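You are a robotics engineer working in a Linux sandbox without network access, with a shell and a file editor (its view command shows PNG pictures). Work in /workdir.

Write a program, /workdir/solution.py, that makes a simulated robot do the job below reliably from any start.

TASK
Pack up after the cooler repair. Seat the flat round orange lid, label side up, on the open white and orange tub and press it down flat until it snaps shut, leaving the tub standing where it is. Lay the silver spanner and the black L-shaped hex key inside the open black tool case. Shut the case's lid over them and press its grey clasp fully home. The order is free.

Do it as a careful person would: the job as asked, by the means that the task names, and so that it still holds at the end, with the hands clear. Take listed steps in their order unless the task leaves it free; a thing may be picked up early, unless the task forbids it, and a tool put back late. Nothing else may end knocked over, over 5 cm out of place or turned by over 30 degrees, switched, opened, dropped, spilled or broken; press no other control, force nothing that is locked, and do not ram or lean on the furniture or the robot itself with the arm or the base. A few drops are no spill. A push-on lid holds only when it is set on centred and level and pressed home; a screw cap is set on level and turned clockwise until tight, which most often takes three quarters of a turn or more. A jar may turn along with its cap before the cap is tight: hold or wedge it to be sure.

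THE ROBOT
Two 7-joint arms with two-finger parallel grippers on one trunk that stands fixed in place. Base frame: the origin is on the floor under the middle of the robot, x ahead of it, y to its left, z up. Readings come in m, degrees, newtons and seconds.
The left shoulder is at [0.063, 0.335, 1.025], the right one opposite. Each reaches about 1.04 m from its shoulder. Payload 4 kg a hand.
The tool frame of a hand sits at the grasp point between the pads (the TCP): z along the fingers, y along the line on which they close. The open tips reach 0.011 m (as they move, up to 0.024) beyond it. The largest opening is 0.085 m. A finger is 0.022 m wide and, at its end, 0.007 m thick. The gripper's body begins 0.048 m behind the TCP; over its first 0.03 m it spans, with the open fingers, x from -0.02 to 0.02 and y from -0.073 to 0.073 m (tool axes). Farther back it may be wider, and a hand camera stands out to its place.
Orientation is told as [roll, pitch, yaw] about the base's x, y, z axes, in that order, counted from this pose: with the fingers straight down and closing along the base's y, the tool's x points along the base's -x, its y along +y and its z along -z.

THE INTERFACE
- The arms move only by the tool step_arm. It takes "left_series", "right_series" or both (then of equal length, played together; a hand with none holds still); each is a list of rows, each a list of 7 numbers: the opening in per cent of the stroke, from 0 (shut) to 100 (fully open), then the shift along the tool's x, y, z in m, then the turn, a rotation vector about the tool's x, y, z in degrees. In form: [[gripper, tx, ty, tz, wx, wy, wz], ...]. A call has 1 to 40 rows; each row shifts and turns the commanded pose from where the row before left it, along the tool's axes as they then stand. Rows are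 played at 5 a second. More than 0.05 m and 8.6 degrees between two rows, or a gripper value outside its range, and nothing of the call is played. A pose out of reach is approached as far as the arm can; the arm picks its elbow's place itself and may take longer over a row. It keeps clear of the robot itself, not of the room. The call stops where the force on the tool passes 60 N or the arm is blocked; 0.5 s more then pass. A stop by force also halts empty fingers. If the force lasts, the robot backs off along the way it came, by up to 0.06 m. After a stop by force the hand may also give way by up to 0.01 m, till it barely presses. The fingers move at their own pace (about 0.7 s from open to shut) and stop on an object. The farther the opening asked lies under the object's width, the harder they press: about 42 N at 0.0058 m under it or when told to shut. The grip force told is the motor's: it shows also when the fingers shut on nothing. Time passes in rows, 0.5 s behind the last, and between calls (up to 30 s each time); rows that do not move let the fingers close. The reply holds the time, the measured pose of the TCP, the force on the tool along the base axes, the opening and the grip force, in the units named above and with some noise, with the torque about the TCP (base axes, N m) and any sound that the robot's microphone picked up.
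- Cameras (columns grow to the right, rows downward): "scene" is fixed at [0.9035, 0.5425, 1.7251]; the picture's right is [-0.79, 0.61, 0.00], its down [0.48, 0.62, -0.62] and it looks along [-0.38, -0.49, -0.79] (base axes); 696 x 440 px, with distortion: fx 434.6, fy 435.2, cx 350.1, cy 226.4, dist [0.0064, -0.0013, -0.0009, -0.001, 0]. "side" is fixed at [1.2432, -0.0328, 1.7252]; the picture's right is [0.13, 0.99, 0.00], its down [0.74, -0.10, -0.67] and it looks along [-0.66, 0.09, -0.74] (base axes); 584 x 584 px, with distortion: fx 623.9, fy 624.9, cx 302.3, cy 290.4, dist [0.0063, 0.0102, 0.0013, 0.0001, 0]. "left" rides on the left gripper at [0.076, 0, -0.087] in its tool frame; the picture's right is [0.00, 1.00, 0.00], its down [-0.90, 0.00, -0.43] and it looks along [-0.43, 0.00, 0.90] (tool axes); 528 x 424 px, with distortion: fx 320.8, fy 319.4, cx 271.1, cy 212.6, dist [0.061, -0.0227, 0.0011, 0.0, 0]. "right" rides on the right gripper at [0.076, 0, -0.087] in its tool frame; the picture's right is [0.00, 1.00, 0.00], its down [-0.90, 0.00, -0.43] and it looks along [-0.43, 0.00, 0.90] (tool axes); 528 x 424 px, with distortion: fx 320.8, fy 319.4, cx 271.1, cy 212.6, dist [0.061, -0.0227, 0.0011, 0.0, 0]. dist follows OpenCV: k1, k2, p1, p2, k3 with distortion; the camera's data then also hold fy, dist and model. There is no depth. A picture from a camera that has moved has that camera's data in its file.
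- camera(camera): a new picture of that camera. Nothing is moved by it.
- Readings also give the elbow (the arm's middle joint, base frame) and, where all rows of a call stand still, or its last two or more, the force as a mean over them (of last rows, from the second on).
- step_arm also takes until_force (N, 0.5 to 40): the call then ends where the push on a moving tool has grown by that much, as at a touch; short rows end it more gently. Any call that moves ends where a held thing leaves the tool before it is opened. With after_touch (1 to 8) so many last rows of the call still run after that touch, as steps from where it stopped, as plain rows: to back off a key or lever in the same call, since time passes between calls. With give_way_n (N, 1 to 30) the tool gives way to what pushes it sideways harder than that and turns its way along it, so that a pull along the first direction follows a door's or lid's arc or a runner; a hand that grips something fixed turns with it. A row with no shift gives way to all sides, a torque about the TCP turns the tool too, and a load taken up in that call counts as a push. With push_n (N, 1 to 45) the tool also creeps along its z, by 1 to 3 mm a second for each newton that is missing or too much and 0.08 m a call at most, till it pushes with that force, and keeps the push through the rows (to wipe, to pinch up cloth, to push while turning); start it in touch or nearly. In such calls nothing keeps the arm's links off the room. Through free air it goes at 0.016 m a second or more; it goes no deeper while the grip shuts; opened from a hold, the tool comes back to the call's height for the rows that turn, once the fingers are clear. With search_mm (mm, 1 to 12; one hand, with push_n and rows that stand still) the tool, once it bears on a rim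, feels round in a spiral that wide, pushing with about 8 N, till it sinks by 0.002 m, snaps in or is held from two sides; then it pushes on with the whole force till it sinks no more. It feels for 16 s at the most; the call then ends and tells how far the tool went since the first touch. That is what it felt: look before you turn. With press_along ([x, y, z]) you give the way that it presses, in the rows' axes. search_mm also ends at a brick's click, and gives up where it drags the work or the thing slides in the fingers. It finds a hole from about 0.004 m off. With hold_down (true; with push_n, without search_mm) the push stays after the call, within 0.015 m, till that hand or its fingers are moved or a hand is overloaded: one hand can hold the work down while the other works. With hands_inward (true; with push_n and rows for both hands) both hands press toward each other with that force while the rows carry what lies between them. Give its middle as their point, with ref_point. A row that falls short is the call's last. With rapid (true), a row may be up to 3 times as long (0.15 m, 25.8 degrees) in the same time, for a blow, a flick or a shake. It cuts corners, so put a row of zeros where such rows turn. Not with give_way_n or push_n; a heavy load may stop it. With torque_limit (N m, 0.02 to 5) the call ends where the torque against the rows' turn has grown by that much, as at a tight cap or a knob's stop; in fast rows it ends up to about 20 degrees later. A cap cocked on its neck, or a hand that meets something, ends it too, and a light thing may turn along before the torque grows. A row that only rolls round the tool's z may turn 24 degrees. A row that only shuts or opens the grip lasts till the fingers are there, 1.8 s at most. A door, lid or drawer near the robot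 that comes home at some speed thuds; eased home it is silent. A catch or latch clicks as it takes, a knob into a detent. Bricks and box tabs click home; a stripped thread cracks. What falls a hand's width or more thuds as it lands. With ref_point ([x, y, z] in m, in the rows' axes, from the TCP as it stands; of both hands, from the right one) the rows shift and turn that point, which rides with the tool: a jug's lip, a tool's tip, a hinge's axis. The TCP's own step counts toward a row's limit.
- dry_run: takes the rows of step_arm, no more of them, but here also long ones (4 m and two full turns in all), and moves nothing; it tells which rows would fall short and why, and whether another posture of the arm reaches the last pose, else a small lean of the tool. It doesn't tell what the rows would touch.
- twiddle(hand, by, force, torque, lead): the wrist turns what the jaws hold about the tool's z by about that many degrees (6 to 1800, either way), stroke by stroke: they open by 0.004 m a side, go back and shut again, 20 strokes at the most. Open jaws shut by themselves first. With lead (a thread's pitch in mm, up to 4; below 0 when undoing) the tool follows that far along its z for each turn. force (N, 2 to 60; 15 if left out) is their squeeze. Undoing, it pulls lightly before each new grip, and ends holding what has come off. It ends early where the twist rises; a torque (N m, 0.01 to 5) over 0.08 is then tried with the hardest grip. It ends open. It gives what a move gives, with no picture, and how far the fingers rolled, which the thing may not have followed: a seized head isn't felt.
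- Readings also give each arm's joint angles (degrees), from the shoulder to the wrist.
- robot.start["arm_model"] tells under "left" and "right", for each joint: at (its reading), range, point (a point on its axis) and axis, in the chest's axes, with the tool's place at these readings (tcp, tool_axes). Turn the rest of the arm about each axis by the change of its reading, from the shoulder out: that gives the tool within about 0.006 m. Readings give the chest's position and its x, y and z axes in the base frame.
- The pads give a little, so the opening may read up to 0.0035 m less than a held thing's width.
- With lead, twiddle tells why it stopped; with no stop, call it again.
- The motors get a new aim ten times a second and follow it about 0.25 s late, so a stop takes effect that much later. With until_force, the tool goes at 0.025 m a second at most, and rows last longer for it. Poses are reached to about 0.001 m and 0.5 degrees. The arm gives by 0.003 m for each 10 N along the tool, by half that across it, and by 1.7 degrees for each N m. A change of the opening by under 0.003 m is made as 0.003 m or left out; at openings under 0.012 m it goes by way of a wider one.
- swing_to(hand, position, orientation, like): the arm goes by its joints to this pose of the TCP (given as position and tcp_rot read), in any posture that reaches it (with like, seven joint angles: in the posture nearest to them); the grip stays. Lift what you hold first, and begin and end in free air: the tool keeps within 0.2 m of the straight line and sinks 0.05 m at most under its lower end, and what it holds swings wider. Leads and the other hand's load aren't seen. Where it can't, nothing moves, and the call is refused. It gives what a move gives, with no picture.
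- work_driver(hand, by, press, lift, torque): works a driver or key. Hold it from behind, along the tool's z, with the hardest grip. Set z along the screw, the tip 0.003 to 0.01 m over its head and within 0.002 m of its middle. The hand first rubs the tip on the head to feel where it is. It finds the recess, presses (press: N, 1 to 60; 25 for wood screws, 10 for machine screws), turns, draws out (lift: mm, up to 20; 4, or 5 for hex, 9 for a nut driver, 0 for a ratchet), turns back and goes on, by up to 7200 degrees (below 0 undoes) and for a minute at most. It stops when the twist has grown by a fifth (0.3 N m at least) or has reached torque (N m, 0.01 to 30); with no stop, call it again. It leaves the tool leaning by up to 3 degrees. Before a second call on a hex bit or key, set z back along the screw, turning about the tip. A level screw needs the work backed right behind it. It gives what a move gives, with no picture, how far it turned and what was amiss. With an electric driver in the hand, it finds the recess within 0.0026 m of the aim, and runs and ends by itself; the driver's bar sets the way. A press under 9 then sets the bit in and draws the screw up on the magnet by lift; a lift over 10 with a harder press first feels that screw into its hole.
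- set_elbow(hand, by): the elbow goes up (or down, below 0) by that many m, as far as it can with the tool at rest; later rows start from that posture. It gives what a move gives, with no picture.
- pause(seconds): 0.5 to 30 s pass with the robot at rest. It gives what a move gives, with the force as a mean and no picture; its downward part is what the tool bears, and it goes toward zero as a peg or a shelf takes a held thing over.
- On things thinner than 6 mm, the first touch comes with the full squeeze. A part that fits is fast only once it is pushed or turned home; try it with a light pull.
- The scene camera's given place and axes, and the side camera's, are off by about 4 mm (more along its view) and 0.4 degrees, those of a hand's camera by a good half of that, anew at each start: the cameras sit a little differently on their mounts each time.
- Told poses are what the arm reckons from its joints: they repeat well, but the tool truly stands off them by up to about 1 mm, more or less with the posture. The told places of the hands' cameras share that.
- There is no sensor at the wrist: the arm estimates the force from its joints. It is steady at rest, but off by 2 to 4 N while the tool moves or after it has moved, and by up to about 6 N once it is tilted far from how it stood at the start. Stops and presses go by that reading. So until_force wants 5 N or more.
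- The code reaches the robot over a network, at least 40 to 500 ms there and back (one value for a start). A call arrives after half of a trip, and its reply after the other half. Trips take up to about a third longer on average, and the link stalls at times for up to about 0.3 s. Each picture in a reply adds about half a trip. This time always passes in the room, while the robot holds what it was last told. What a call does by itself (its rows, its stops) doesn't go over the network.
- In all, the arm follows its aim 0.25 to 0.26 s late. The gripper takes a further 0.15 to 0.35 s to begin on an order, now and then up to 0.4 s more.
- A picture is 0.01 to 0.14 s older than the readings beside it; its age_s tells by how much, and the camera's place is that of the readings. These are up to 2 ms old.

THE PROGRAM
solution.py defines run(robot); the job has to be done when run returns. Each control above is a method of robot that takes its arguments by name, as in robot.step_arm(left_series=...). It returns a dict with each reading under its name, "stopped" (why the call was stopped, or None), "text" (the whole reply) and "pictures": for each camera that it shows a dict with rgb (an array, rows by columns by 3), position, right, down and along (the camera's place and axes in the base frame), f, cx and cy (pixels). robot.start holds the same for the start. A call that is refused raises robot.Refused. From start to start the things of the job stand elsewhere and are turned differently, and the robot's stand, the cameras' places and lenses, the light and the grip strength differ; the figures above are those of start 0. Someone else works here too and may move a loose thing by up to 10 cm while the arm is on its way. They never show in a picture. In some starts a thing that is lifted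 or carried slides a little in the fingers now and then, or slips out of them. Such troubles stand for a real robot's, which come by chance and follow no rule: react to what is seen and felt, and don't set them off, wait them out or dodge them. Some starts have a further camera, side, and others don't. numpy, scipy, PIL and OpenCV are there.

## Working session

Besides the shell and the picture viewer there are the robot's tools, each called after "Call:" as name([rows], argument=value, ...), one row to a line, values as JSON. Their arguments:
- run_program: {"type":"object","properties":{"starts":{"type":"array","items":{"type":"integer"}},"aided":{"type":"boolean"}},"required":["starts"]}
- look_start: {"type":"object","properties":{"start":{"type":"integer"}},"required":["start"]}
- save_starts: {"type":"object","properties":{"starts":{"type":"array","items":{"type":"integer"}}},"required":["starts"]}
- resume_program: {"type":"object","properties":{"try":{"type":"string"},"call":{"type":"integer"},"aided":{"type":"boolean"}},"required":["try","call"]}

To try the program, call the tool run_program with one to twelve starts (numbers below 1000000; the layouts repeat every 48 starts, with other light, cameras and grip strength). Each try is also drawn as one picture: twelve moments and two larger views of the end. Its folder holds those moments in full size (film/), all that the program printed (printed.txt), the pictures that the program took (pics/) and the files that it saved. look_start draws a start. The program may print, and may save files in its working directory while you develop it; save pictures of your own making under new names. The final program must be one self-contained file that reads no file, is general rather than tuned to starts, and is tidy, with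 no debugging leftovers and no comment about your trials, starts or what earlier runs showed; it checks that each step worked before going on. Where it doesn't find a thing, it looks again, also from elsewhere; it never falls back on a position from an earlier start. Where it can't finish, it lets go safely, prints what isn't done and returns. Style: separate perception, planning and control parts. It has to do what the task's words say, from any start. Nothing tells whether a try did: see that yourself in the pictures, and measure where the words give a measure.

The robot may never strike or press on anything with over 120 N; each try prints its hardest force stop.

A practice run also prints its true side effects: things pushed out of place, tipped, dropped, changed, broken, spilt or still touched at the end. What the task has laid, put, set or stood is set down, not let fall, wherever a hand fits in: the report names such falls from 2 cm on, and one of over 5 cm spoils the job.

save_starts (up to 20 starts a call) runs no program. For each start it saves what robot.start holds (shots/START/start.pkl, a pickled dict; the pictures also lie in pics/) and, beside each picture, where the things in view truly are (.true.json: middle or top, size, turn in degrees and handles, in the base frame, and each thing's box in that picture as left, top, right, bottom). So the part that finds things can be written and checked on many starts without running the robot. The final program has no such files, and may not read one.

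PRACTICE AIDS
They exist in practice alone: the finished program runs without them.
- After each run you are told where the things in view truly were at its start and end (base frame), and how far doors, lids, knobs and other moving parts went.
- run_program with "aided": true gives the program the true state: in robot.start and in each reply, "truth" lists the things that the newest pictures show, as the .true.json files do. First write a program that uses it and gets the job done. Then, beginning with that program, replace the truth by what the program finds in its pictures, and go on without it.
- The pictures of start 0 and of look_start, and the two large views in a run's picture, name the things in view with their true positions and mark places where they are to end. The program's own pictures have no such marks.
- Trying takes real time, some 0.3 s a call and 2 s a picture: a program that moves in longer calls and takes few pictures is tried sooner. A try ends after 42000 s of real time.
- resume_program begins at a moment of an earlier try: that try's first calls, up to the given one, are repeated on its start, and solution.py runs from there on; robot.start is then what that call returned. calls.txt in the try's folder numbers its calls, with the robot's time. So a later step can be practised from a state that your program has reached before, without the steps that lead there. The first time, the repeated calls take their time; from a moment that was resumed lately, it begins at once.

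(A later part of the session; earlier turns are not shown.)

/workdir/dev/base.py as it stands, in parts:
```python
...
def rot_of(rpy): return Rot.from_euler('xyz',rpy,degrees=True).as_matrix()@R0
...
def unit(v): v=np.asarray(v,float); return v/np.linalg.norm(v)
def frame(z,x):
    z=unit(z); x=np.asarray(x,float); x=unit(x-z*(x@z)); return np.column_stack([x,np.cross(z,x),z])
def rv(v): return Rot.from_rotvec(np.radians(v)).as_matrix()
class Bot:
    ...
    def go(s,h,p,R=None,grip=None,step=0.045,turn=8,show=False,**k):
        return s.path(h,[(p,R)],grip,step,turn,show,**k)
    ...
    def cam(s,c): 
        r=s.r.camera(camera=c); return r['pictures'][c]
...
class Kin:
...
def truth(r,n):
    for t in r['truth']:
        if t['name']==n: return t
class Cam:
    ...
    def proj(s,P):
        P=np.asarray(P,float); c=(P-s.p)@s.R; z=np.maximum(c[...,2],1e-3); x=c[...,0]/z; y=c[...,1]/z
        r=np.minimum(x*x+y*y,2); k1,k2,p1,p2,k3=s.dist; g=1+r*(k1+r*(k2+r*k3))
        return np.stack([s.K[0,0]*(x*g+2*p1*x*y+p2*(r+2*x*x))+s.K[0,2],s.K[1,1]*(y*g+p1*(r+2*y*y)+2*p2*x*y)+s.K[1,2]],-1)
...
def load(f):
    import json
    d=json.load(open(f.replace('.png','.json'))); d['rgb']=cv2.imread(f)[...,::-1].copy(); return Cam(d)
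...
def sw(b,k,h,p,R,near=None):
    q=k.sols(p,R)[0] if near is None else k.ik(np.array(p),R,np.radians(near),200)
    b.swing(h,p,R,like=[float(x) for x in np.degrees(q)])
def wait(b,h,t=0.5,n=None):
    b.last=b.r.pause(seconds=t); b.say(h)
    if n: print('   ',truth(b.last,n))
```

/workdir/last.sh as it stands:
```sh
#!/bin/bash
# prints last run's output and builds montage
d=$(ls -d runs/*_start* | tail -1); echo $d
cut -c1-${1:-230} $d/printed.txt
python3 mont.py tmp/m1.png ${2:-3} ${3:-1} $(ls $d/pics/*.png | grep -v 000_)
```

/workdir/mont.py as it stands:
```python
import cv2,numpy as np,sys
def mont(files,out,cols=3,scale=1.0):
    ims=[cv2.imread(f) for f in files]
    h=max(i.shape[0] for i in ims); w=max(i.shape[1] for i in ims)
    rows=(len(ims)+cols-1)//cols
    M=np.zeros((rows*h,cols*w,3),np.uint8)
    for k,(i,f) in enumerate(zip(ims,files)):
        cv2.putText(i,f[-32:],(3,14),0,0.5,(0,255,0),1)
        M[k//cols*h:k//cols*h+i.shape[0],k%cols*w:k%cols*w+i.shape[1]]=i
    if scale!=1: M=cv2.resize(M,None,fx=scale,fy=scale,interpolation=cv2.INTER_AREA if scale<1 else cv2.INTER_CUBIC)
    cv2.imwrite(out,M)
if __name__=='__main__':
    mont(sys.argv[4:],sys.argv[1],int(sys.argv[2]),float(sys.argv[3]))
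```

```bash
cd /workdir; ./last.sh 230 4 0.7 | head -26
```

```text
runs/008_start18
l 56.2 [0.5592, 0.4194, 0.9986] F [-5.1, 1.1, 0.3] w 0.0095     | lid [0.617, 0.459, 0.998] 1 | r tub [0.617, 0.458, 0.925] 0
l 57.2 [0.5486, 0.4063, 0.991] F [-4.6, 2.1, -0.1] w 0.0095     | lid [0.606, 0.446, 0.99] 1 | r tub [0.617, 0.458, 0.925] 0
l 58.5 [0.549, 0.4054, 0.9786] F [-4.7, 1.7, 0.6] w 0.0095     | lid [0.607, 0.445, 0.978] 1 | r tub [0.617, 0.458, 0.925] 0
l 59.3 [0.5492, 0.4057, 0.9758] F [-4.6, 1.9, 1.2] w 0.0095     | lid [0.607, 0.445, 0.975] 1 | r tub [0.617, 0.458, 0.925] 0
l 60.1 [0.549, 0.4057, 0.9744] F [-4.7, 1.9, 3.0] w 0.0095     | lid [0.607, 0.445, 0.974] 0 | r tub [0.617, 0.458, 0.925] 0
l 61.6 [0.549, 0.4057, 0.9744] F [-4.3, 1.8, 0.9] w 0.0384     | lid [0.607, 0.445, 0.972] 7 | r tub [0.617, 0.458, 0.925] 0
l 62.6 [0.549, 0.4057, 0.9744] F [-4.3, 1.9, 0.9] w 0.0384     | lid [0.607, 0.445, 0.972] 7 | r tub [0.617, 0.458, 0.925] 0
l 64.1 [0.5271, 0.379, 0.97] F [-4.7, 2.8, 0.8] w 0.0384     | lid [0.607, 0.445, 0.972] 7 | r tub [0.617, 0.458, 0.925] 0
l 65.4 [0.5446, 0.3705, 0.968] F [-6.1, 2.1, 0.2] w 0.0     | lid [0.607, 0.445, 0.972] 7 | r tub [0.617, 0.458, 0.925] 0
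l 66.5 [0.5446, 0.3705, 0.9682] F [-5.9, 2.1, 0.1] w 0.0     | lid [0.607, 0.445, 0.972] 7 | r tub [0.617, 0.458, 0.925] 0
l 68.5 [0.5534, 0.381, 0.9682] F [-5.2, 0.6, 0.3] w 0.0     | lid [0.607, 0.445, 0.972] 7 | r tub [0.617, 0.458, 0.925] 0
l 69.7 [0.557, 0.3857, 0.9681] F [-5.1, 0.3, 0.5] w 0.0     | lid [0.61, 0.449, 0.973] 6 | r tub [0.617, 0.458, 0.925] 0
l 70.7 [0.5595, 0.3887, 0.9681] F [-4.4, 0.7, 0.0] w 0.0     | lid [0.613, 0.452, 0.972] 6 | r tub [0.617, 0.458, 0.925] 0
l 71.4 [0.5611, 0.3904, 0.9681] F [-4.8, 1.0, -0.8] w 0.0     | lid [0.614, 0.454, 0.972] 5 | r tub [0.617, 0.458, 0.925] 0
l 72.2 [0.5623, 0.392, 0.969] F [-5.0, 0.6, 0.3] w 0.0     | lid [0.615, 0.455, 0.974] 7 | r tub [0.617, 0.458, 0.925] 0
l 73.0 [0.5639, 0.3934, 0.9689] F [-4.9, 0.4, 0.5] w 0.0     | lid [0.616, 0.457, 0.975] 8 | r tub [0.617, 0.458, 0.925] 0
l 73.7 [0.5639, 0.3935, 0.9689] F [-4.6, 0.8, 0.5] w 0.0     | lid [0.616, 0.457, 0.975] 8 | r tub [0.617, 0.458, 0.925] 0
l 74.5 [0.5644, 0.3943, 0.9688] F [-5.3, -0.8, 1.2] w 0.0     | lid [0.617, 0.458, 0.972] 5 | r tub [0.617, 0.458, 0.925] 0
l 75.9 [0.5444, 0.3707, 0.9685] F [-5.0, 0.7, -0.6] w 0.068     | lid [0.617, 0.458, 0.969] 0 | r tub [0.617, 0.458, 0.925] 0
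l 77.0 [0.5443, 0.3709, 0.9684] F [-5.2, 1.0, -0.6] w 0.068     | lid [0.617, 0.458, 0.969] 0 | r tub [0.617, 0.458, 0.925] 0
l 78.4 [0.538, 0.3625, 1.109] F [-5.1, 1.7, -0.5] w 0.068     | lid [0.617, 0.458, 0.969] 0 | r tub [0.617, 0.458, 0.925] 0
l 85.1 [0.6172, 0.4578, 1.0793] F [-2.0, -1.3, -0.1] w 0.068     | lid [0.617, 0.458, 0.969] 0 | r tub [0.617, 0.458, 0.925] 0
  q [-10.1, 38.1, 7.7, 46.0, -4.9, 96.4, 0.6]
l 86.7 [0.6167, 0.4583, 1.0116] F [-1.2, 0.3, 0.3] w 0.0     | lid [0.617, 0.458, 0.969] 0 | r tub [0.617, 0.458, 0.925] 0
l 88.5 [0.6169, 0.4576, 0.9984] F [-1.1, 0.7, 0.6] w 0.0 STOP MISS   | lid [0.617, 0.458, 0.969] 0 | r tub [0.617, 0.458, 0.925] 0
```

View /workdir/tmp/m1.png

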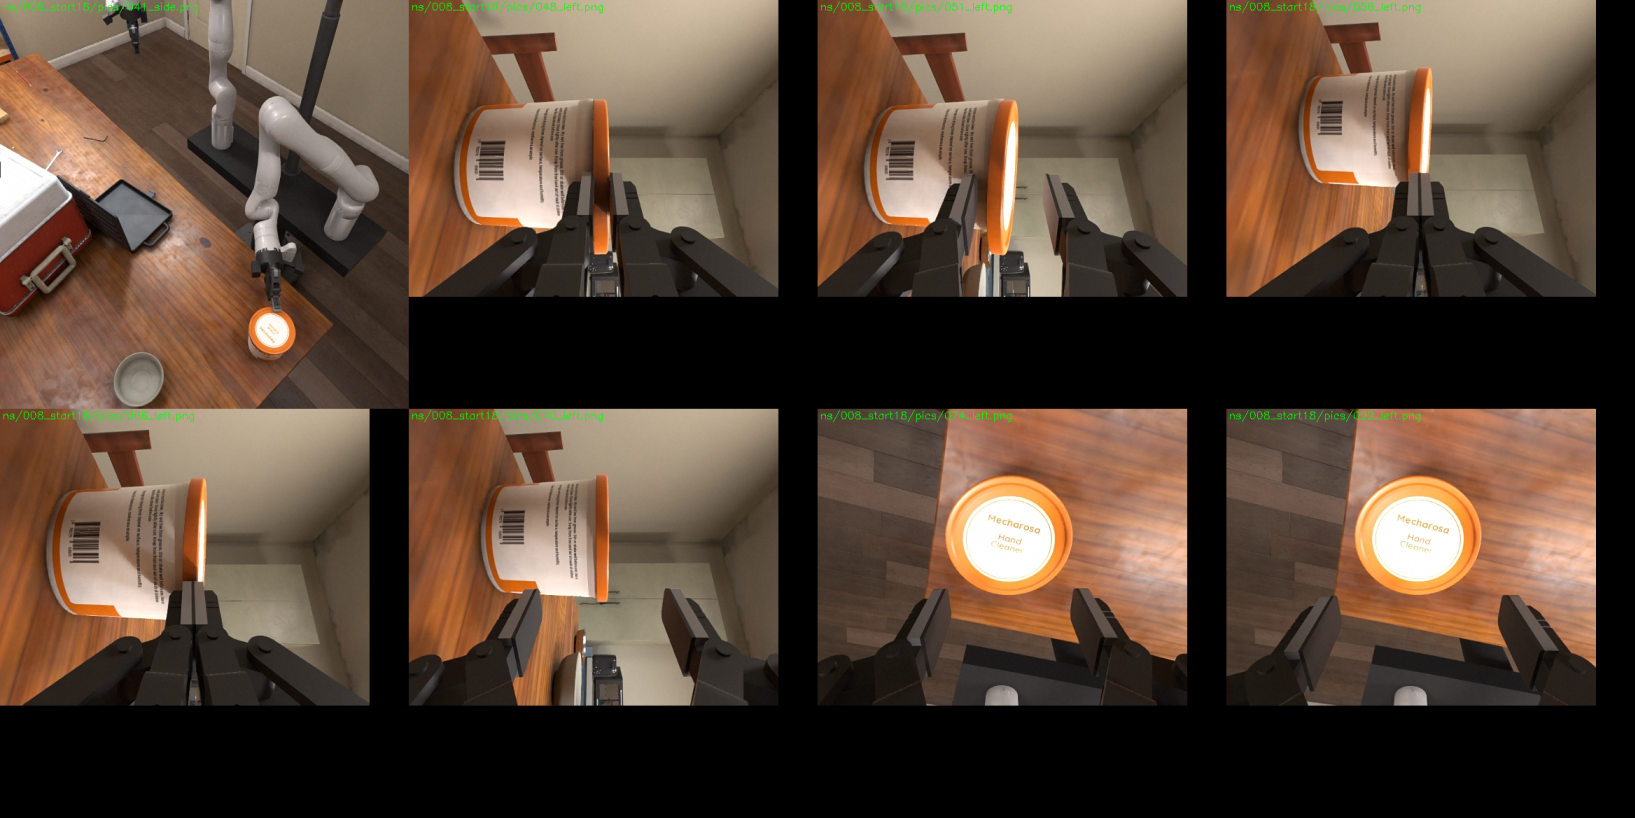

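```bash
cd /workdir; cat > dev/e5.py <<'E'
def run(robot):
    b=Bot(robot); h='left'; k=Kin(robot.start,h); b.watch=['tool case lid','tool case clasp','tool case']
    L=truth(robot.start,'tool case lid'); C=truth(robot.start,'tool case clasp')
    H=np.array(L['pivot']); f=unit((np.array(C['pivot'])-H)*[1,1,0]); up=np.array([0,0,1.]); s=np.cross(up,f)
    sw(b,Kin(robot.start,'right'),'right',[0.3,-0.45,1.22],rot_of([0,0,150]))
    R=frame(rv([0,-10,0])@-up,-s if s[0]<0 else s)
    sw(b,k,h,[0.45,0.3,1.22],R)
    def at(a,r=0.19,back=0.0): a=np.radians(a); return H+r*(np.cos(a)*f+np.sin(a)*up)+back*(-np.sin(a)*f+np.cos(a)*up)-R[:,2]*0.024
    b.go(h,at(108)+[0,0,0.06],R,grip=0)
    b.go(h,at(108),R)
    for a in (100,95,90,85,80,70,60,50,40,30,20,10):
        b.go(h,at(a),R,step=0.005); print(a)
        if truth(b.last,'tool case lid')['now']<3: break
    wait(b,h,1)
    b.go(h,at(60)+[0,0,0.03],R,grip=100)
    b.cam(h); b.cam('scene')
    h='right'; k=Kin(robot.start,h); P=np.array(C['pivot'])
    R=frame(unit(-up-0.6*f),f)
    sw(b,k,h,P+0.05*f+[0,0,0.12],R); b.cam(h)
    b.go(h,P+0.06*f+[0,0,0.04],R); b.cam(h)
    R=frame(unit(-up+0.6*s),-s)
    sw(b,k,h,P+0.01*f-0.05*s+[0,0,0.1],R)
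    b.go(h,P+0.01*f-0.02*s+[0,0,0.06],R); b.cam(h)
E
cat dev/base.py dev/e5.py > solution.py
```

```text
(no output)
```

Call:
run_program(starts=[0], aided=true)

```text
start 0: the program ran to its end; ended at 48 s after 19 calls; force stops 0; side effects: none; picture: runs/009_start0/film.png
truly, at the start (base frame, m): hand cleaner tub middle [0.891, 0.255, 0.925], turned 29.0 degrees; spanner middle [0.73, -0.285, 0.883], turned 25.0 degrees; tool case top [0.646, 0.104, 0.884], turned -73.0 degrees; hex key middle [0.575, -0.242, 0.882], turned -22.0 degrees; tool case lid middle [0.615, 0.206, 1.01], turned to 92.1 degrees (shut 0.0, open 105.0); tool case clasp middle [0.68, -0.009, 0.889], turned to 75.0 degrees (shut 0.0, open 75.0); lid middle [0.57, 0.32, 0.885], turned -90.0 degrees
truly, at the end (base frame, m): hand cleaner tub middle [0.891, 0.255, 0.925], turned 29.0 degrees; spanner middle [0.73, -0.285, 0.883], turned 25.0 degrees; tool case top [0.646, 0.104, 0.884], turned -73.0 degrees; hex key middle [0.575, -0.242, 0.882], turned -22.0 degrees; tool case lid middle [0.646, 0.103, 0.91], turned to -0.0 degrees (shut 0.0, open 105.0); tool case clasp middle [0.68, -0.009, 0.889], turned to 75.0 degrees (shut 0.0, open 75.0); tool case middle [0.63, 0.095, 0.893], turned -73.0 degrees; lid middle [0.57, 0.32, 0.885], turned -90.0 degrees; plain end carrying handle middle [1.001, 0.003, 0.942], turned to -0.0 degrees (shut 0.0, open 168.0)
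truly, parts that move: tool case lid turns from 0 (shut) to 105 (open) degrees: 92.1 at the start, -0 to 92.1 on the way, -0 at the end; tool case clasp turns from 0 (shut) to 75 (open) degrees: 75 at the start, 75 to 75 on the way, 75 at the end; plain end carrying handle turns from 0 (shut) to 168 (open) degrees: -0 at the start, -0 to -0 on the way, -0 at the end; cooler latch turns from 0 (shut) to 90 (open) degrees: -0 at the start, -0 to -0 on the way, -0 at the end
r 8.4 [0.2998, -0.4499, 1.2203] F [0.5, 0.5, 1.2] w 0.0851     | e lid [0.615, 0.206, 1.01] 92.1 | clasp [0.68, -0.009, 0.889] 75.0 |  case None None
  q [-17.2, -5.0, 8.2, 79.1, 0.8, 105.8, -4.3]
l 18.1 [0.45, 0.3002, 1.2202] F [-0.1, -0.3, -0.7] w 0.0851     | e lid [0.615, 0.206, 1.01] 92.1 | clasp [0.68, -0.009, 0.889] 75.0 |  case None None
  q [11.9, 4.5, 8.0, 70.6, 0.1, 95.0, -20.7]
l 20.0 [0.596, 0.2576, 1.1724] F [-0.2, 0.2, -1.0] w 0.0     | e lid [0.615, 0.206, 1.01] 92.1 | clasp [0.68, -0.009, 0.889] 75.0 |  case None None
l 21.1 [0.5955, 0.2573, 1.1129] F [-0.2, 0.1, -0.2] w 0.0     | e lid [0.615, 0.206, 1.01] 92.1 | clasp [0.68, -0.009, 0.889] 75.0 |  case None None
l 22.9 [0.6027, 0.2321, 1.1188] F [-0.3, 0.7, -1.0] w 0.0     | e lid [0.615, 0.206, 1.01] 92.1 | clasp [0.68, -0.009, 0.889] 75.0 |  case None None
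100
l 24.3 [0.6076, 0.2173, 1.1208] F [-0.6, 1.3, -0.6] w 0.0     | e lid [0.616, 0.202, 1.01] 89.9 | clasp [0.68, -0.009, 0.889] 75.0 |  case None None
95
l 25.8 [0.6125, 0.2014, 1.1209] F [-0.4, 1.4, -1.2] w 0.0     | e lid [0.621, 0.187, 1.009] 81.1 | clasp [0.68, -0.009, 0.889] 75.0 |  case None None
90
l 27.2 [0.6173, 0.1857, 1.1201] F [-0.5, 1.1, -0.5] w 0.0   ['heard: thud']  | e lid [0.646, 0.103, 0.91] -0.0 | clasp [0.68, -0.009, 0.889] 75.0 |  case None None
85
l 28.9 [0.6172, 0.186, 1.1204] F [-0.4, 1.2, -0.5] w 0.0     | e lid [0.646, 0.103, 0.91] -0.0 | clasp [0.68, -0.009, 0.889] 75.0 |  case None None
l 30.4 [0.6392, 0.1105, 1.1252] F [-0.3, 1.0, -1.4] w 0.0851     | e lid [0.646, 0.103, 0.91] -0.0 | clasp [0.68, -0.009, 0.889] 75.0 |  case None None
r 36.3 [0.6901, -0.0431, 1.0119] F [0.2, -1.5, 2.0] w 0.0851     | e lid [0.646, 0.103, 0.91] -0.0 | clasp [0.68, -0.009, 0.889] 75.0 |  case None None
  q [12.0, 67.2, 18.3, 5.8, -50.1, 108.2, -93.4]
r 38.0 [0.6932, -0.0524, 0.9314] F [1.3, -1.1, 1.2] w 0.0851     | e lid [0.646, 0.103, 0.91] -0.0 | clasp [0.68, -0.009, 0.889] 75.0 |  case None None
r 46.2 [0.6311, -0.0191, 0.9923] F [-0.5, 0.8, 0.7] w 0.0851     | e lid [0.646, 0.103, 0.91] -0.0 | clasp [0.68, -0.009, 0.889] 75.0 |  case None None
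  q [7.7, 36.3, -41.7, 83.8, -130.6, -46.1, -49.3]
r 47.3 [0.66, -0.0102, 0.9527] F [0.6, -0.9, 0.4] w 0.0851     | e lid [0.646, 0.103, 0.91] -0.0 | clasp [0.68, -0.009, 0.889] 75.0 |  case None None
```

```bash
cd /workdir; ./last.sh 230 3 1 | head -26
```

```text
runs/009_start0
r 8.4 [0.2998, -0.4499, 1.2203] F [0.5, 0.5, 1.2] w 0.0851     | e lid [0.615, 0.206, 1.01] 92.1 | clasp [0.68, -0.009, 0.889] 75.0 |  case None None
  q [-17.2, -5.0, 8.2, 79.1, 0.8, 105.8, -4.3]
l 18.1 [0.45, 0.3002, 1.2202] F [-0.1, -0.3, -0.7] w 0.0851     | e lid [0.615, 0.206, 1.01] 92.1 | clasp [0.68, -0.009, 0.889] 75.0 |  case None None
  q [11.9, 4.5, 8.0, 70.6, 0.1, 95.0, -20.7]
l 20.0 [0.596, 0.2576, 1.1724] F [-0.2, 0.2, -1.0] w 0.0     | e lid [0.615, 0.206, 1.01] 92.1 | clasp [0.68, -0.009, 0.889] 75.0 |  case None None
l 21.1 [0.5955, 0.2573, 1.1129] F [-0.2, 0.1, -0.2] w 0.0     | e lid [0.615, 0.206, 1.01] 92.1 | clasp [0.68, -0.009, 0.889] 75.0 |  case None None
l 22.9 [0.6027, 0.2321, 1.1188] F [-0.3, 0.7, -1.0] w 0.0     | e lid [0.615, 0.206, 1.01] 92.1 | clasp [0.68, -0.009, 0.889] 75.0 |  case None None
100
l 24.3 [0.6076, 0.2173, 1.1208] F [-0.6, 1.3, -0.6] w 0.0     | e lid [0.616, 0.202, 1.01] 89.9 | clasp [0.68, -0.009, 0.889] 75.0 |  case None None
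95
l 25.8 [0.6125, 0.2014, 1.1209] F [-0.4, 1.4, -1.2] w 0.0     | e lid [0.621, 0.187, 1.009] 81.1 | clasp [0.68, -0.009, 0.889] 75.0 |  case None None
90
l 27.2 [0.6173, 0.1857, 1.1201] F [-0.5, 1.1, -0.5] w 0.0   ['heard: thud']  | e lid [0.646, 0.103, 0.91] -0.0 | clasp [0.68, -0.009, 0.889] 75.0 |  case None None
85
l 28.9 [0.6172, 0.186, 1.1204] F [-0.4, 1.2, -0.5] w 0.0     | e lid [0.646, 0.103, 0.91] -0.0 | clasp [0.68, -0.009, 0.889] 75.0 |  case None None
l 30.4 [0.6392, 0.1105, 1.1252] F [-0.3, 1.0, -1.4] w 0.0851     | e lid [0.646, 0.103, 0.91] -0.0 | clasp [0.68, -0.009, 0.889] 75.0 |  case None None
r 36.3 [0.6901, -0.0431, 1.0119] F [0.2, -1.5, 2.0] w 0.0851     | e lid [0.646, 0.103, 0.91] -0.0 | clasp [0.68, -0.009, 0.889] 75.0 |  case None None
  q [12.0, 67.2, 18.3, 5.8, -50.1, 108.2, -93.4]
r 38.0 [0.6932, -0.0524, 0.9314] F [1.3, -1.1, 1.2] w 0.0851     | e lid [0.646, 0.103, 0.91] -0.0 | clasp [0.68, -0.009, 0.889] 75.0 |  case None None
r 46.2 [0.6311, -0.0191, 0.9923] F [-0.5, 0.8, 0.7] w 0.0851     | e lid [0.646, 0.103, 0.91] -0.0 | clasp [0.68, -0.009, 0.889] 75.0 |  case None None
  q [7.7, 36.3, -41.7, 83.8, -130.6, -46.1, -49.3]
r 47.3 [0.66, -0.0102, 0.9527] F [0.6, -0.9, 0.4] w 0.0851     | e lid [0.646, 0.103, 0.91] -0.0 | clasp [0.68, -0.009, 0.889] 75.0 |  case None None
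```

View /workdir/tmp/m1.png

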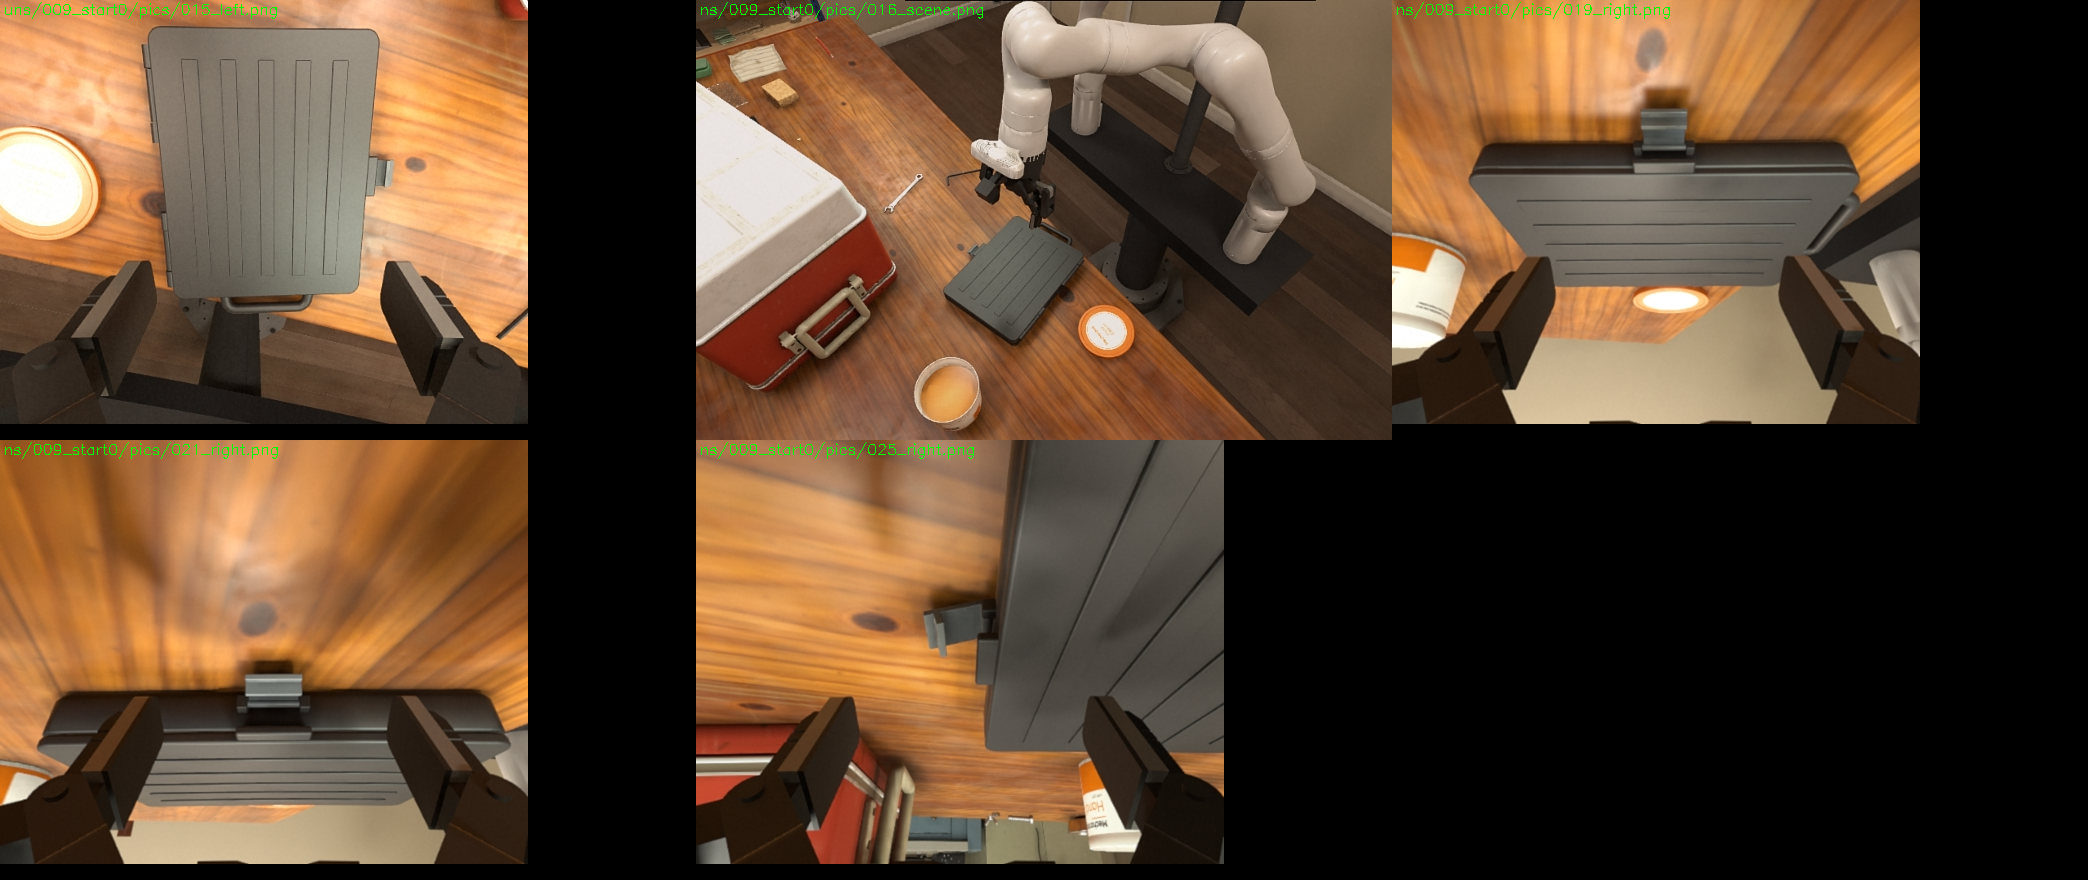

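```bash
cd /workdir; cat runs/009*/calls.txt | tr '\n' ';'; cat > dev/e6.py <<'E'
def run(robot):
    b=Bot(robot); h='left'; k=Kin(robot.start,h); wait(b,h); b.watch=['tool case clasp']
    L=truth(b.last,'tool case lid'); C=truth(b.last,'tool case clasp')
    H=np.array(L['pivot']); P=np.array(C['pivot']); f=unit((P-H)*[1,1,0]); up=np.array([0,0,1.]); s=np.cross(up,f)
    lam=np.radians(35); R=frame(-up*np.cos(lam)+f*np.sin(lam),f)
    def at(a,z):  # inner side of the fingers passes through (a,z); contact 18 mm above the tips
        return P+a*f+up*z+0.011*R[:,0]+R[:,2]*(0.018-0.0244)
    b.go(h,at(0.045,0.10),R,grip=0)
    b.go(h,at(0.045,0.008),R)
    for a,z in [(0.034,0.008),(0.032,0.008),(0.030,0.008),(0.028,0.008),(0.027,0.011),(0.025,0.015),(0.022,0.019),(0.018,0.023),(0.014,0.026),(0.010,0.028),(0.006,0.029),(0.004,0.029),(0.002,0.029),(0.0,0.029),(-0.002,0.029),(-0.004,0.029),(-0.008,0.029)]:
        print(a,z,end=' '); b.go(h,at(a,z),R,step=0.002)
        if a in (0.028,0.014,0.002): b.cam(h)
    b.go(h,at(0.03,0.04),R); wait(b,h); b.go(h,at(0.04,0.06),R,grip=100); b.cam(h)
E
cat dev/base.py dev/e6.py > solution.py
```

```text
1 8.4 s swing_to;2 18.1 s swing_to;3 20.0 s step_arm;4 21.1 s step_arm;5 22.9 s step_arm;6 24.3 s step_arm;7 25.8 s step_arm;8 27.2 s step_arm;9 28.9 s pause;10 30.4 s step_arm;11 30.5 s camera;12 30.8 s camera;13 36.3 s swing_to;14 36.5 s camera;15 38.0 s step_arm;16 38.2 s camera;17 46.2 s swing_to;18 47.3 s step_arm;19 47.4 s camera;
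```

Call:
resume_program(try="009_start0", call=12, aided=true)

```text
start 0: the program ran to its end; ended at 61 s after 27 calls; force stops 0; side effects: none; picture: runs/010_start0/film.png
truly, at the start (base frame, m): hand cleaner tub middle [0.891, 0.255, 0.925], turned 29.0 degrees; spanner middle [0.73, -0.285, 0.883], turned 25.0 degrees; tool case top [0.646, 0.104, 0.884], turned -73.0 degrees; hex key middle [0.575, -0.242, 0.882], turned -22.0 degrees; tool case lid middle [0.615, 0.206, 1.01], turned to 92.1 degrees (shut 0.0, open 105.0); tool case clasp middle [0.68, -0.009, 0.889], turned to 75.0 degrees (shut 0.0, open 75.0); lid middle [0.57, 0.32, 0.885], turned -90.0 degrees
truly, at the end (base frame, m): hand cleaner tub middle [0.891, 0.255, 0.925], turned 29.0 degrees; spanner middle [0.73, -0.285, 0.883], turned 25.0 degrees; tool case top [0.644, 0.109, 0.884], turned -73.0 degrees; hex key middle [0.575, -0.242, 0.882], turned -22.0 degrees; tool case lid middle [0.644, 0.109, 0.91], turned to -0.0 degrees (shut 0.0, open 105.0); tool case clasp middle [0.679, -0.003, 0.889], turned to 75.0 degrees (shut 0.0, open 75.0); tool case middle [0.628, 0.101, 0.893], turned -73.0 degrees; plain end carrying handle middle [1.001, 0.003, 0.942], turned to -0.0 degrees (shut 0.0, open 168.0); lid middle [0.57, 0.32, 0.885], turned -90.0 degrees
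truly, parts that move: tool case lid turns from 0 (shut) to 105 (open) degrees: 92.1 at the start, -0 to 92.1 on the way, -0 at the end; tool case clasp turns from 0 (shut) to 75 (open) degrees: 75 at the start, 75 to 75 on the way, 75 at the end; plain end carrying handle turns from 0 (shut) to 168 (open) degrees: -0 at the start, -0 to -0 on the way, -0 at the end; cooler latch turns from 0 (shut) to 90 (open) degrees: -0 at the start, -0 to -0 on the way, -0 at the end
l 32.0 [0.6393, 0.1105, 1.1256] F [-0.4, 0.8, -1.3] w 0.0851    
l 35.0 [0.6914, -0.0425, 1.0045] F [0.8, 0.6, -1.5] w 0.0     | clasp [0.68, -0.009, 0.889] 75.0
l 36.4 [0.6918, -0.0423, 0.9109] F [0.4, 0.5, -0.4] w 0.0     | clasp [0.68, -0.009, 0.889] 75.0
0.034 0.008 l 38.2 [0.6889, -0.0321, 0.9121] F [-0.1, -0.4, -0.8] w 0.0     | clasp [0.68, -0.009, 0.889] 75.0
0.032 0.008 l 39.3 [0.6881, -0.0299, 0.912] F [-0.1, -0.3, -1.1] w 0.0     | clasp [0.68, -0.009, 0.889] 75.0
0.03 0.008 l 40.4 [0.6876, -0.0285, 0.9118] F [-0.2, -0.3, -0.8] w 0.0     | clasp [0.68, -0.009, 0.889] 75.0
0.028 0.008 l 41.4 [0.6867, -0.0259, 0.912] F [0.4, -0.2, -1.3] w 0.0     | clasp [0.68, -0.009, 0.889] 75.0
0.027 0.011 l 42.7 [0.6867, -0.0261, 0.9151] F [-0.2, 0.7, -1.7] w 0.0     | clasp [0.68, -0.009, 0.889] 75.0
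0.025 0.015 l 43.9 [0.6861, -0.0229, 0.9191] F [0.0, 1.3, -0.9] w 0.0     | clasp [0.68, -0.009, 0.889] 75.0
0.022 0.019 l 45.1 [0.6853, -0.0203, 0.9234] F [-0.2, 1.4, -1.0] w 0.0     | clasp [0.68, -0.009, 0.889] 75.0
0.018 0.023 l 46.4 [0.684, -0.0165, 0.9272] F [-0.4, 0.5, -1.1] w 0.0     | clasp [0.68, -0.009, 0.889] 75.0
0.014 0.026 l 47.7 [0.6828, -0.0127, 0.9305] F [-0.3, 0.3, -1.0] w 0.0     | clasp [0.68, -0.009, 0.889] 75.0
0.01 0.028 l 49.1 [0.6819, -0.0092, 0.9324] F [-0.2, 0.1, -0.4] w 0.0     | clasp [0.68, -0.009, 0.889] 75.0
0.006 0.029 l 50.4 [0.6802, -0.0048, 0.9337] F [-0.5, -0.1, -0.1] w 0.0     | clasp [0.68, -0.009, 0.889] 75.0
0.004 0.029 l 51.4 [0.68, -0.0036, 0.9334] F [0.0, 0.0, 0.0] w 0.0     | clasp [0.68, -0.009, 0.889] 75.0
0.002 0.029 l 52.5 [0.6789, -0.0014, 0.9334] F [0.4, -0.1, -0.2] w 0.0     | clasp [0.68, -0.009, 0.889] 75.0
0.0 0.029 l 53.7 [0.6785, 0.0004, 0.9335] F [0.2, -0.2, -0.2] w 0.0     | clasp [0.68, -0.009, 0.889] 75.0
-0.002 0.029 l 54.8 [0.6782, 0.0017, 0.9335] F [0.5, -1.4, -0.3] w 0.0     | clasp [0.68, -0.009, 0.889] 75.0
-0.004 0.029 l 55.8 [0.6774, 0.0042, 0.9344] F [0.1, -1.8, 0.4] w 0.0     | clasp [0.68, -0.007, 0.889] 75.0
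-0.008 0.029 l 57.0 [0.6762, 0.0085, 0.9348] F [0.8, -2.2, 2.0] w 0.0     | clasp [0.679, -0.003, 0.889] 75.0
l 57.9 [0.6878, -0.0264, 0.9431] F [0.9, 1.7, -1.6] w 0.0     | clasp [0.679, -0.003, 0.889] 75.0
l 59.0 [0.6871, -0.0285, 0.9445] F [0.5, 1.0, -0.8] w 0.0     | clasp [0.679, -0.003, 0.889] 75.0
l 60.4 [0.6899, -0.0369, 0.9644] F [1.1, 0.8, -0.1] w 0.0851     | clasp [0.679, -0.003, 0.889] 75.0
```

```bash
cd /workdir; ./last.sh 230 4 0.8 >/dev/null
```

```text
(no output)
```

View /workdir/tmp/m1.png

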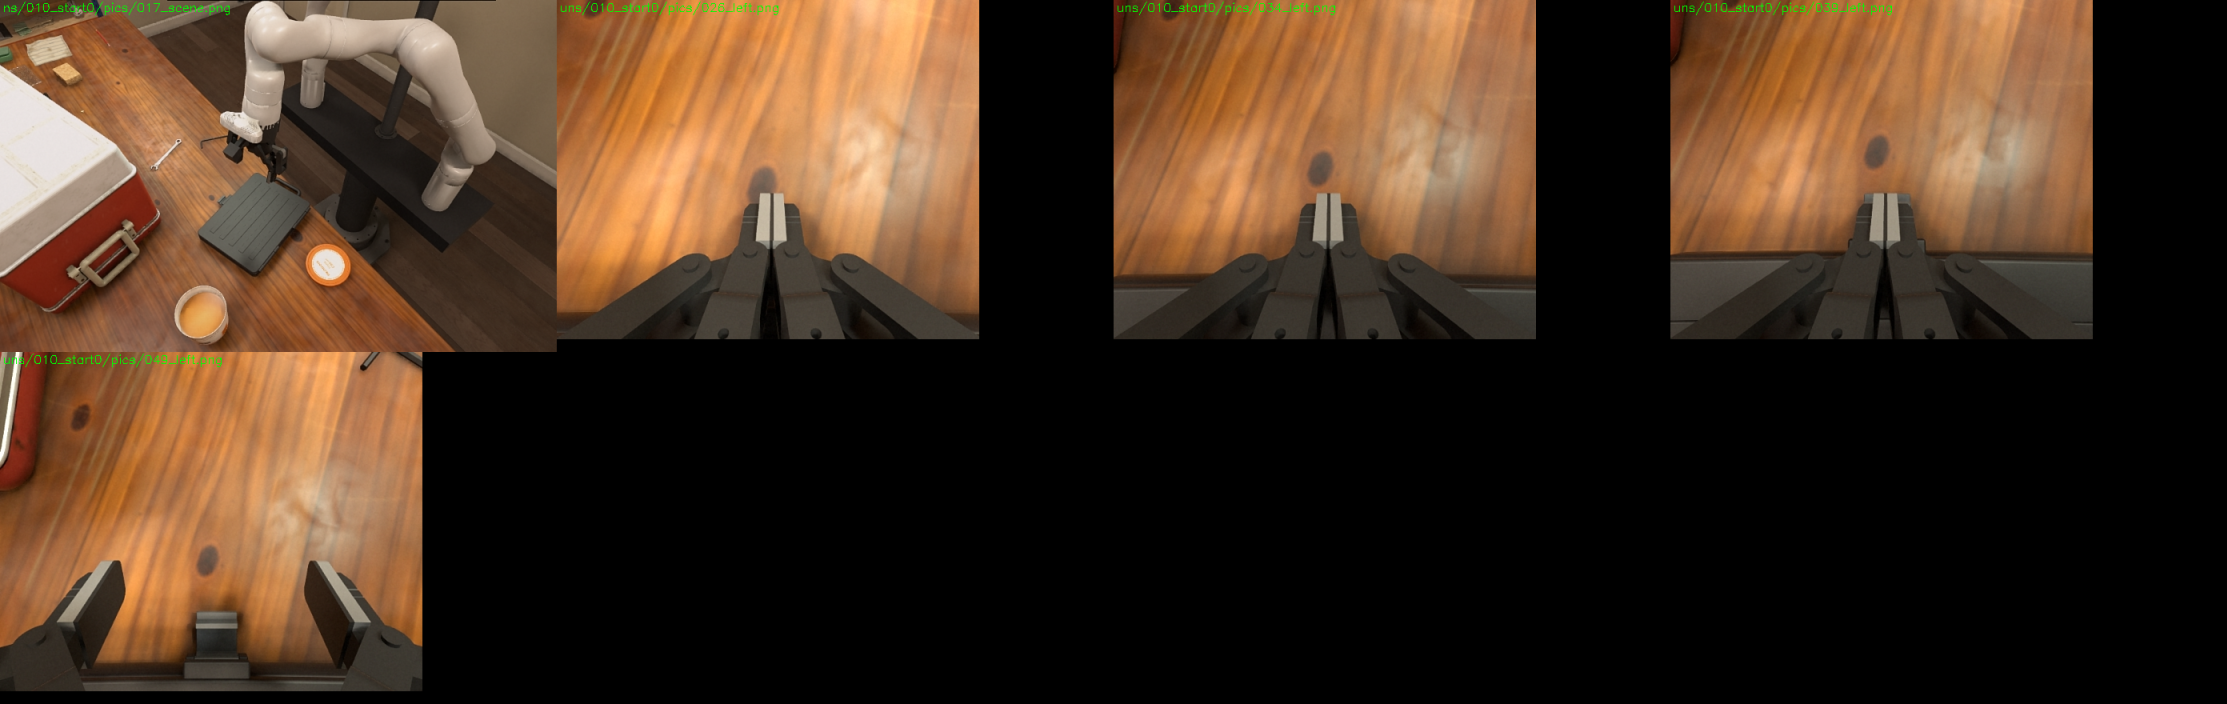

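```bash
cd /workdir; cat > tmp/t.py <<'E'
exec(open('dev/base.py').read())
P=np.array([0.676,0.005,0.892]); f=np.array([np.cos(np.radians(-73.2)),np.sin(np.radians(-73.2)),0]); up=np.array([0,0,1.]); s=np.cross(up,f)
ims=[]
for n in ['009_start0/pics/025_right','009_start0/pics/021_right','004_start0/pics/026_right','009_start0/pics/015_left']:
    c=load('runs/'+n+'.png'); u=c.proj(P+0.012*f); x0,y0=int(u[0])-60,int(u[1])-60
    im=cv2.resize(c.rgb[y0:y0+120,x0:x0+120],None,fx=5,fy=5,interpolation=cv2.INTER_CUBIC)
    im=(255*(im/255.)**0.6).astype(np.uint8)
    for a,z in [(0,0),(0.027,-0.001)]:
        for t in(-0.014,0.014):
            v=(c.proj(P+a*f+z*up+t*s)-[x0,y0]+0.5)*5; cv2.circle(im,tuple(int(x) for x in v),3,(0,255,0),-1)
    print(n,x0,y0,np.round((c.p-P)@np.c_[f,s,up],3)); ims.append(im)
cv2.imwrite('tmp/m1.png',np.vstack([np.hstack(ims[:2]),np.hstack(ims[2:])])[...,::-1])
E
python3 tmp/t.py
```

```text
009_start0/pics/025_right 205 137 [ 0.01  -0.129  0.095]
009_start0/pics/021_right 210 199 [0.169 0.    0.074]
004_start0/pics/026_right 256 172 [ 0.012 -0.079  0.136]
009_start0/pics/015_left 317 114 [-0.117  0.056  0.33 ]
```

View /workdir/tmp/m1.png

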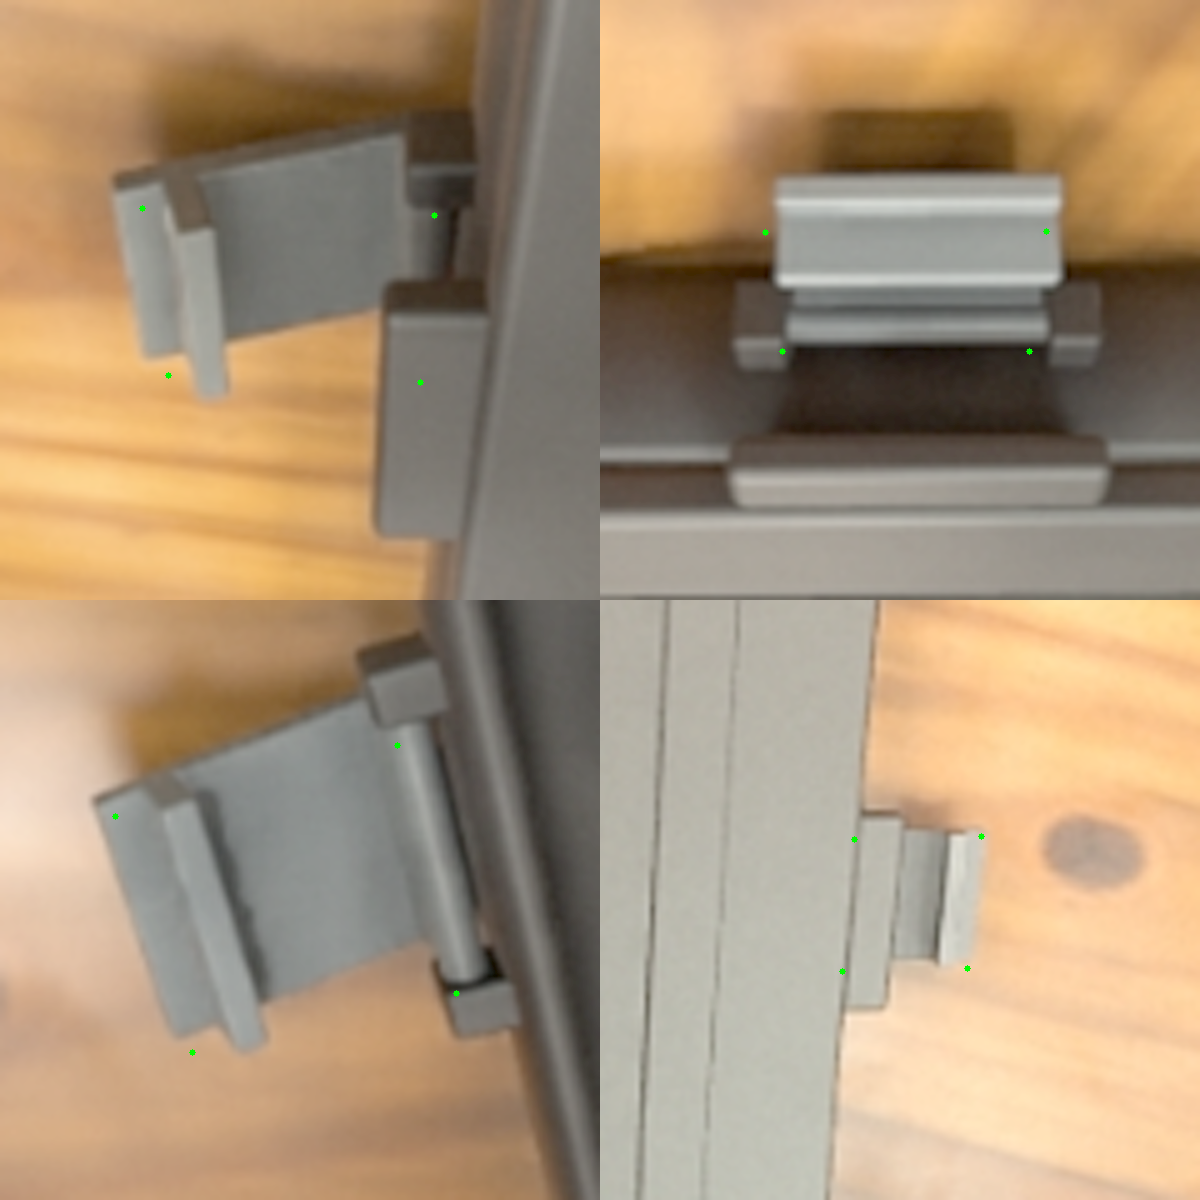

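```bash
cd /workdir; cat > dev/e6.py <<'E'
def run(robot):
    b=Bot(robot); h='left'; k=Kin(robot.start,h); wait(b,h); b.watch=['tool case clasp']
    L=truth(b.last,'tool case lid'); C=truth(b.last,'tool case clasp')
    H=np.array(L['pivot']); P=np.array(C['pivot']); f=unit((P-H)*[1,1,0]); up=np.array([0,0,1.]); s=np.cross(up,f)
    lam=np.radians(35); R=frame(-up*np.cos(lam)+f*np.sin(lam),f)
    def at(a,z):  # the tips' inner corner
        return P+a*f+up*z+0.011*R[:,0]-R[:,2]*0.024
    b.go(h,at(0.026,0.10),R,grip=50)
    b.go(h,at(0.026,-0.008),R,step=0.02); b.cam(h)
    b.go(h,at(0.026,-0.008),R,grip=30); wait(b,h)
    for t in (10,20,30,40,50):
        t=np.radians(t); b.go(h,at(0.024*np.cos(t)+0.002,0.024*np.sin(t)-0.008),R,step=0.002)
    b.cam(h)
    p=b.cmd[h][0]
    b.go(h,p,R,grip=50); wait(b,h,2)
    b.go(h,at(0.045,0.014),R); b.go(h,at(0.045,0.014),R,grip=0); wait(b,h)
    for a,z in [(0.03,0.014),(0.026,0.016),(0.022,0.018),(0.018,0.02),(0.016,0.02),(0.014,0.02),(0.012,0.02),(0.010,0.02),(0.008,0.02),(0.004,0.02)]:
        print(a,z,end=' '); b.go(h,at(a,z),R,step=0.002)
    b.go(h,at(0.03,0.03),R); wait(b,h); b.go(h,at(0.04,0.06),R,grip=100); b.cam(h)
E
cat dev/base.py dev/e6.py > solution.py
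```

```text
(no output)
```

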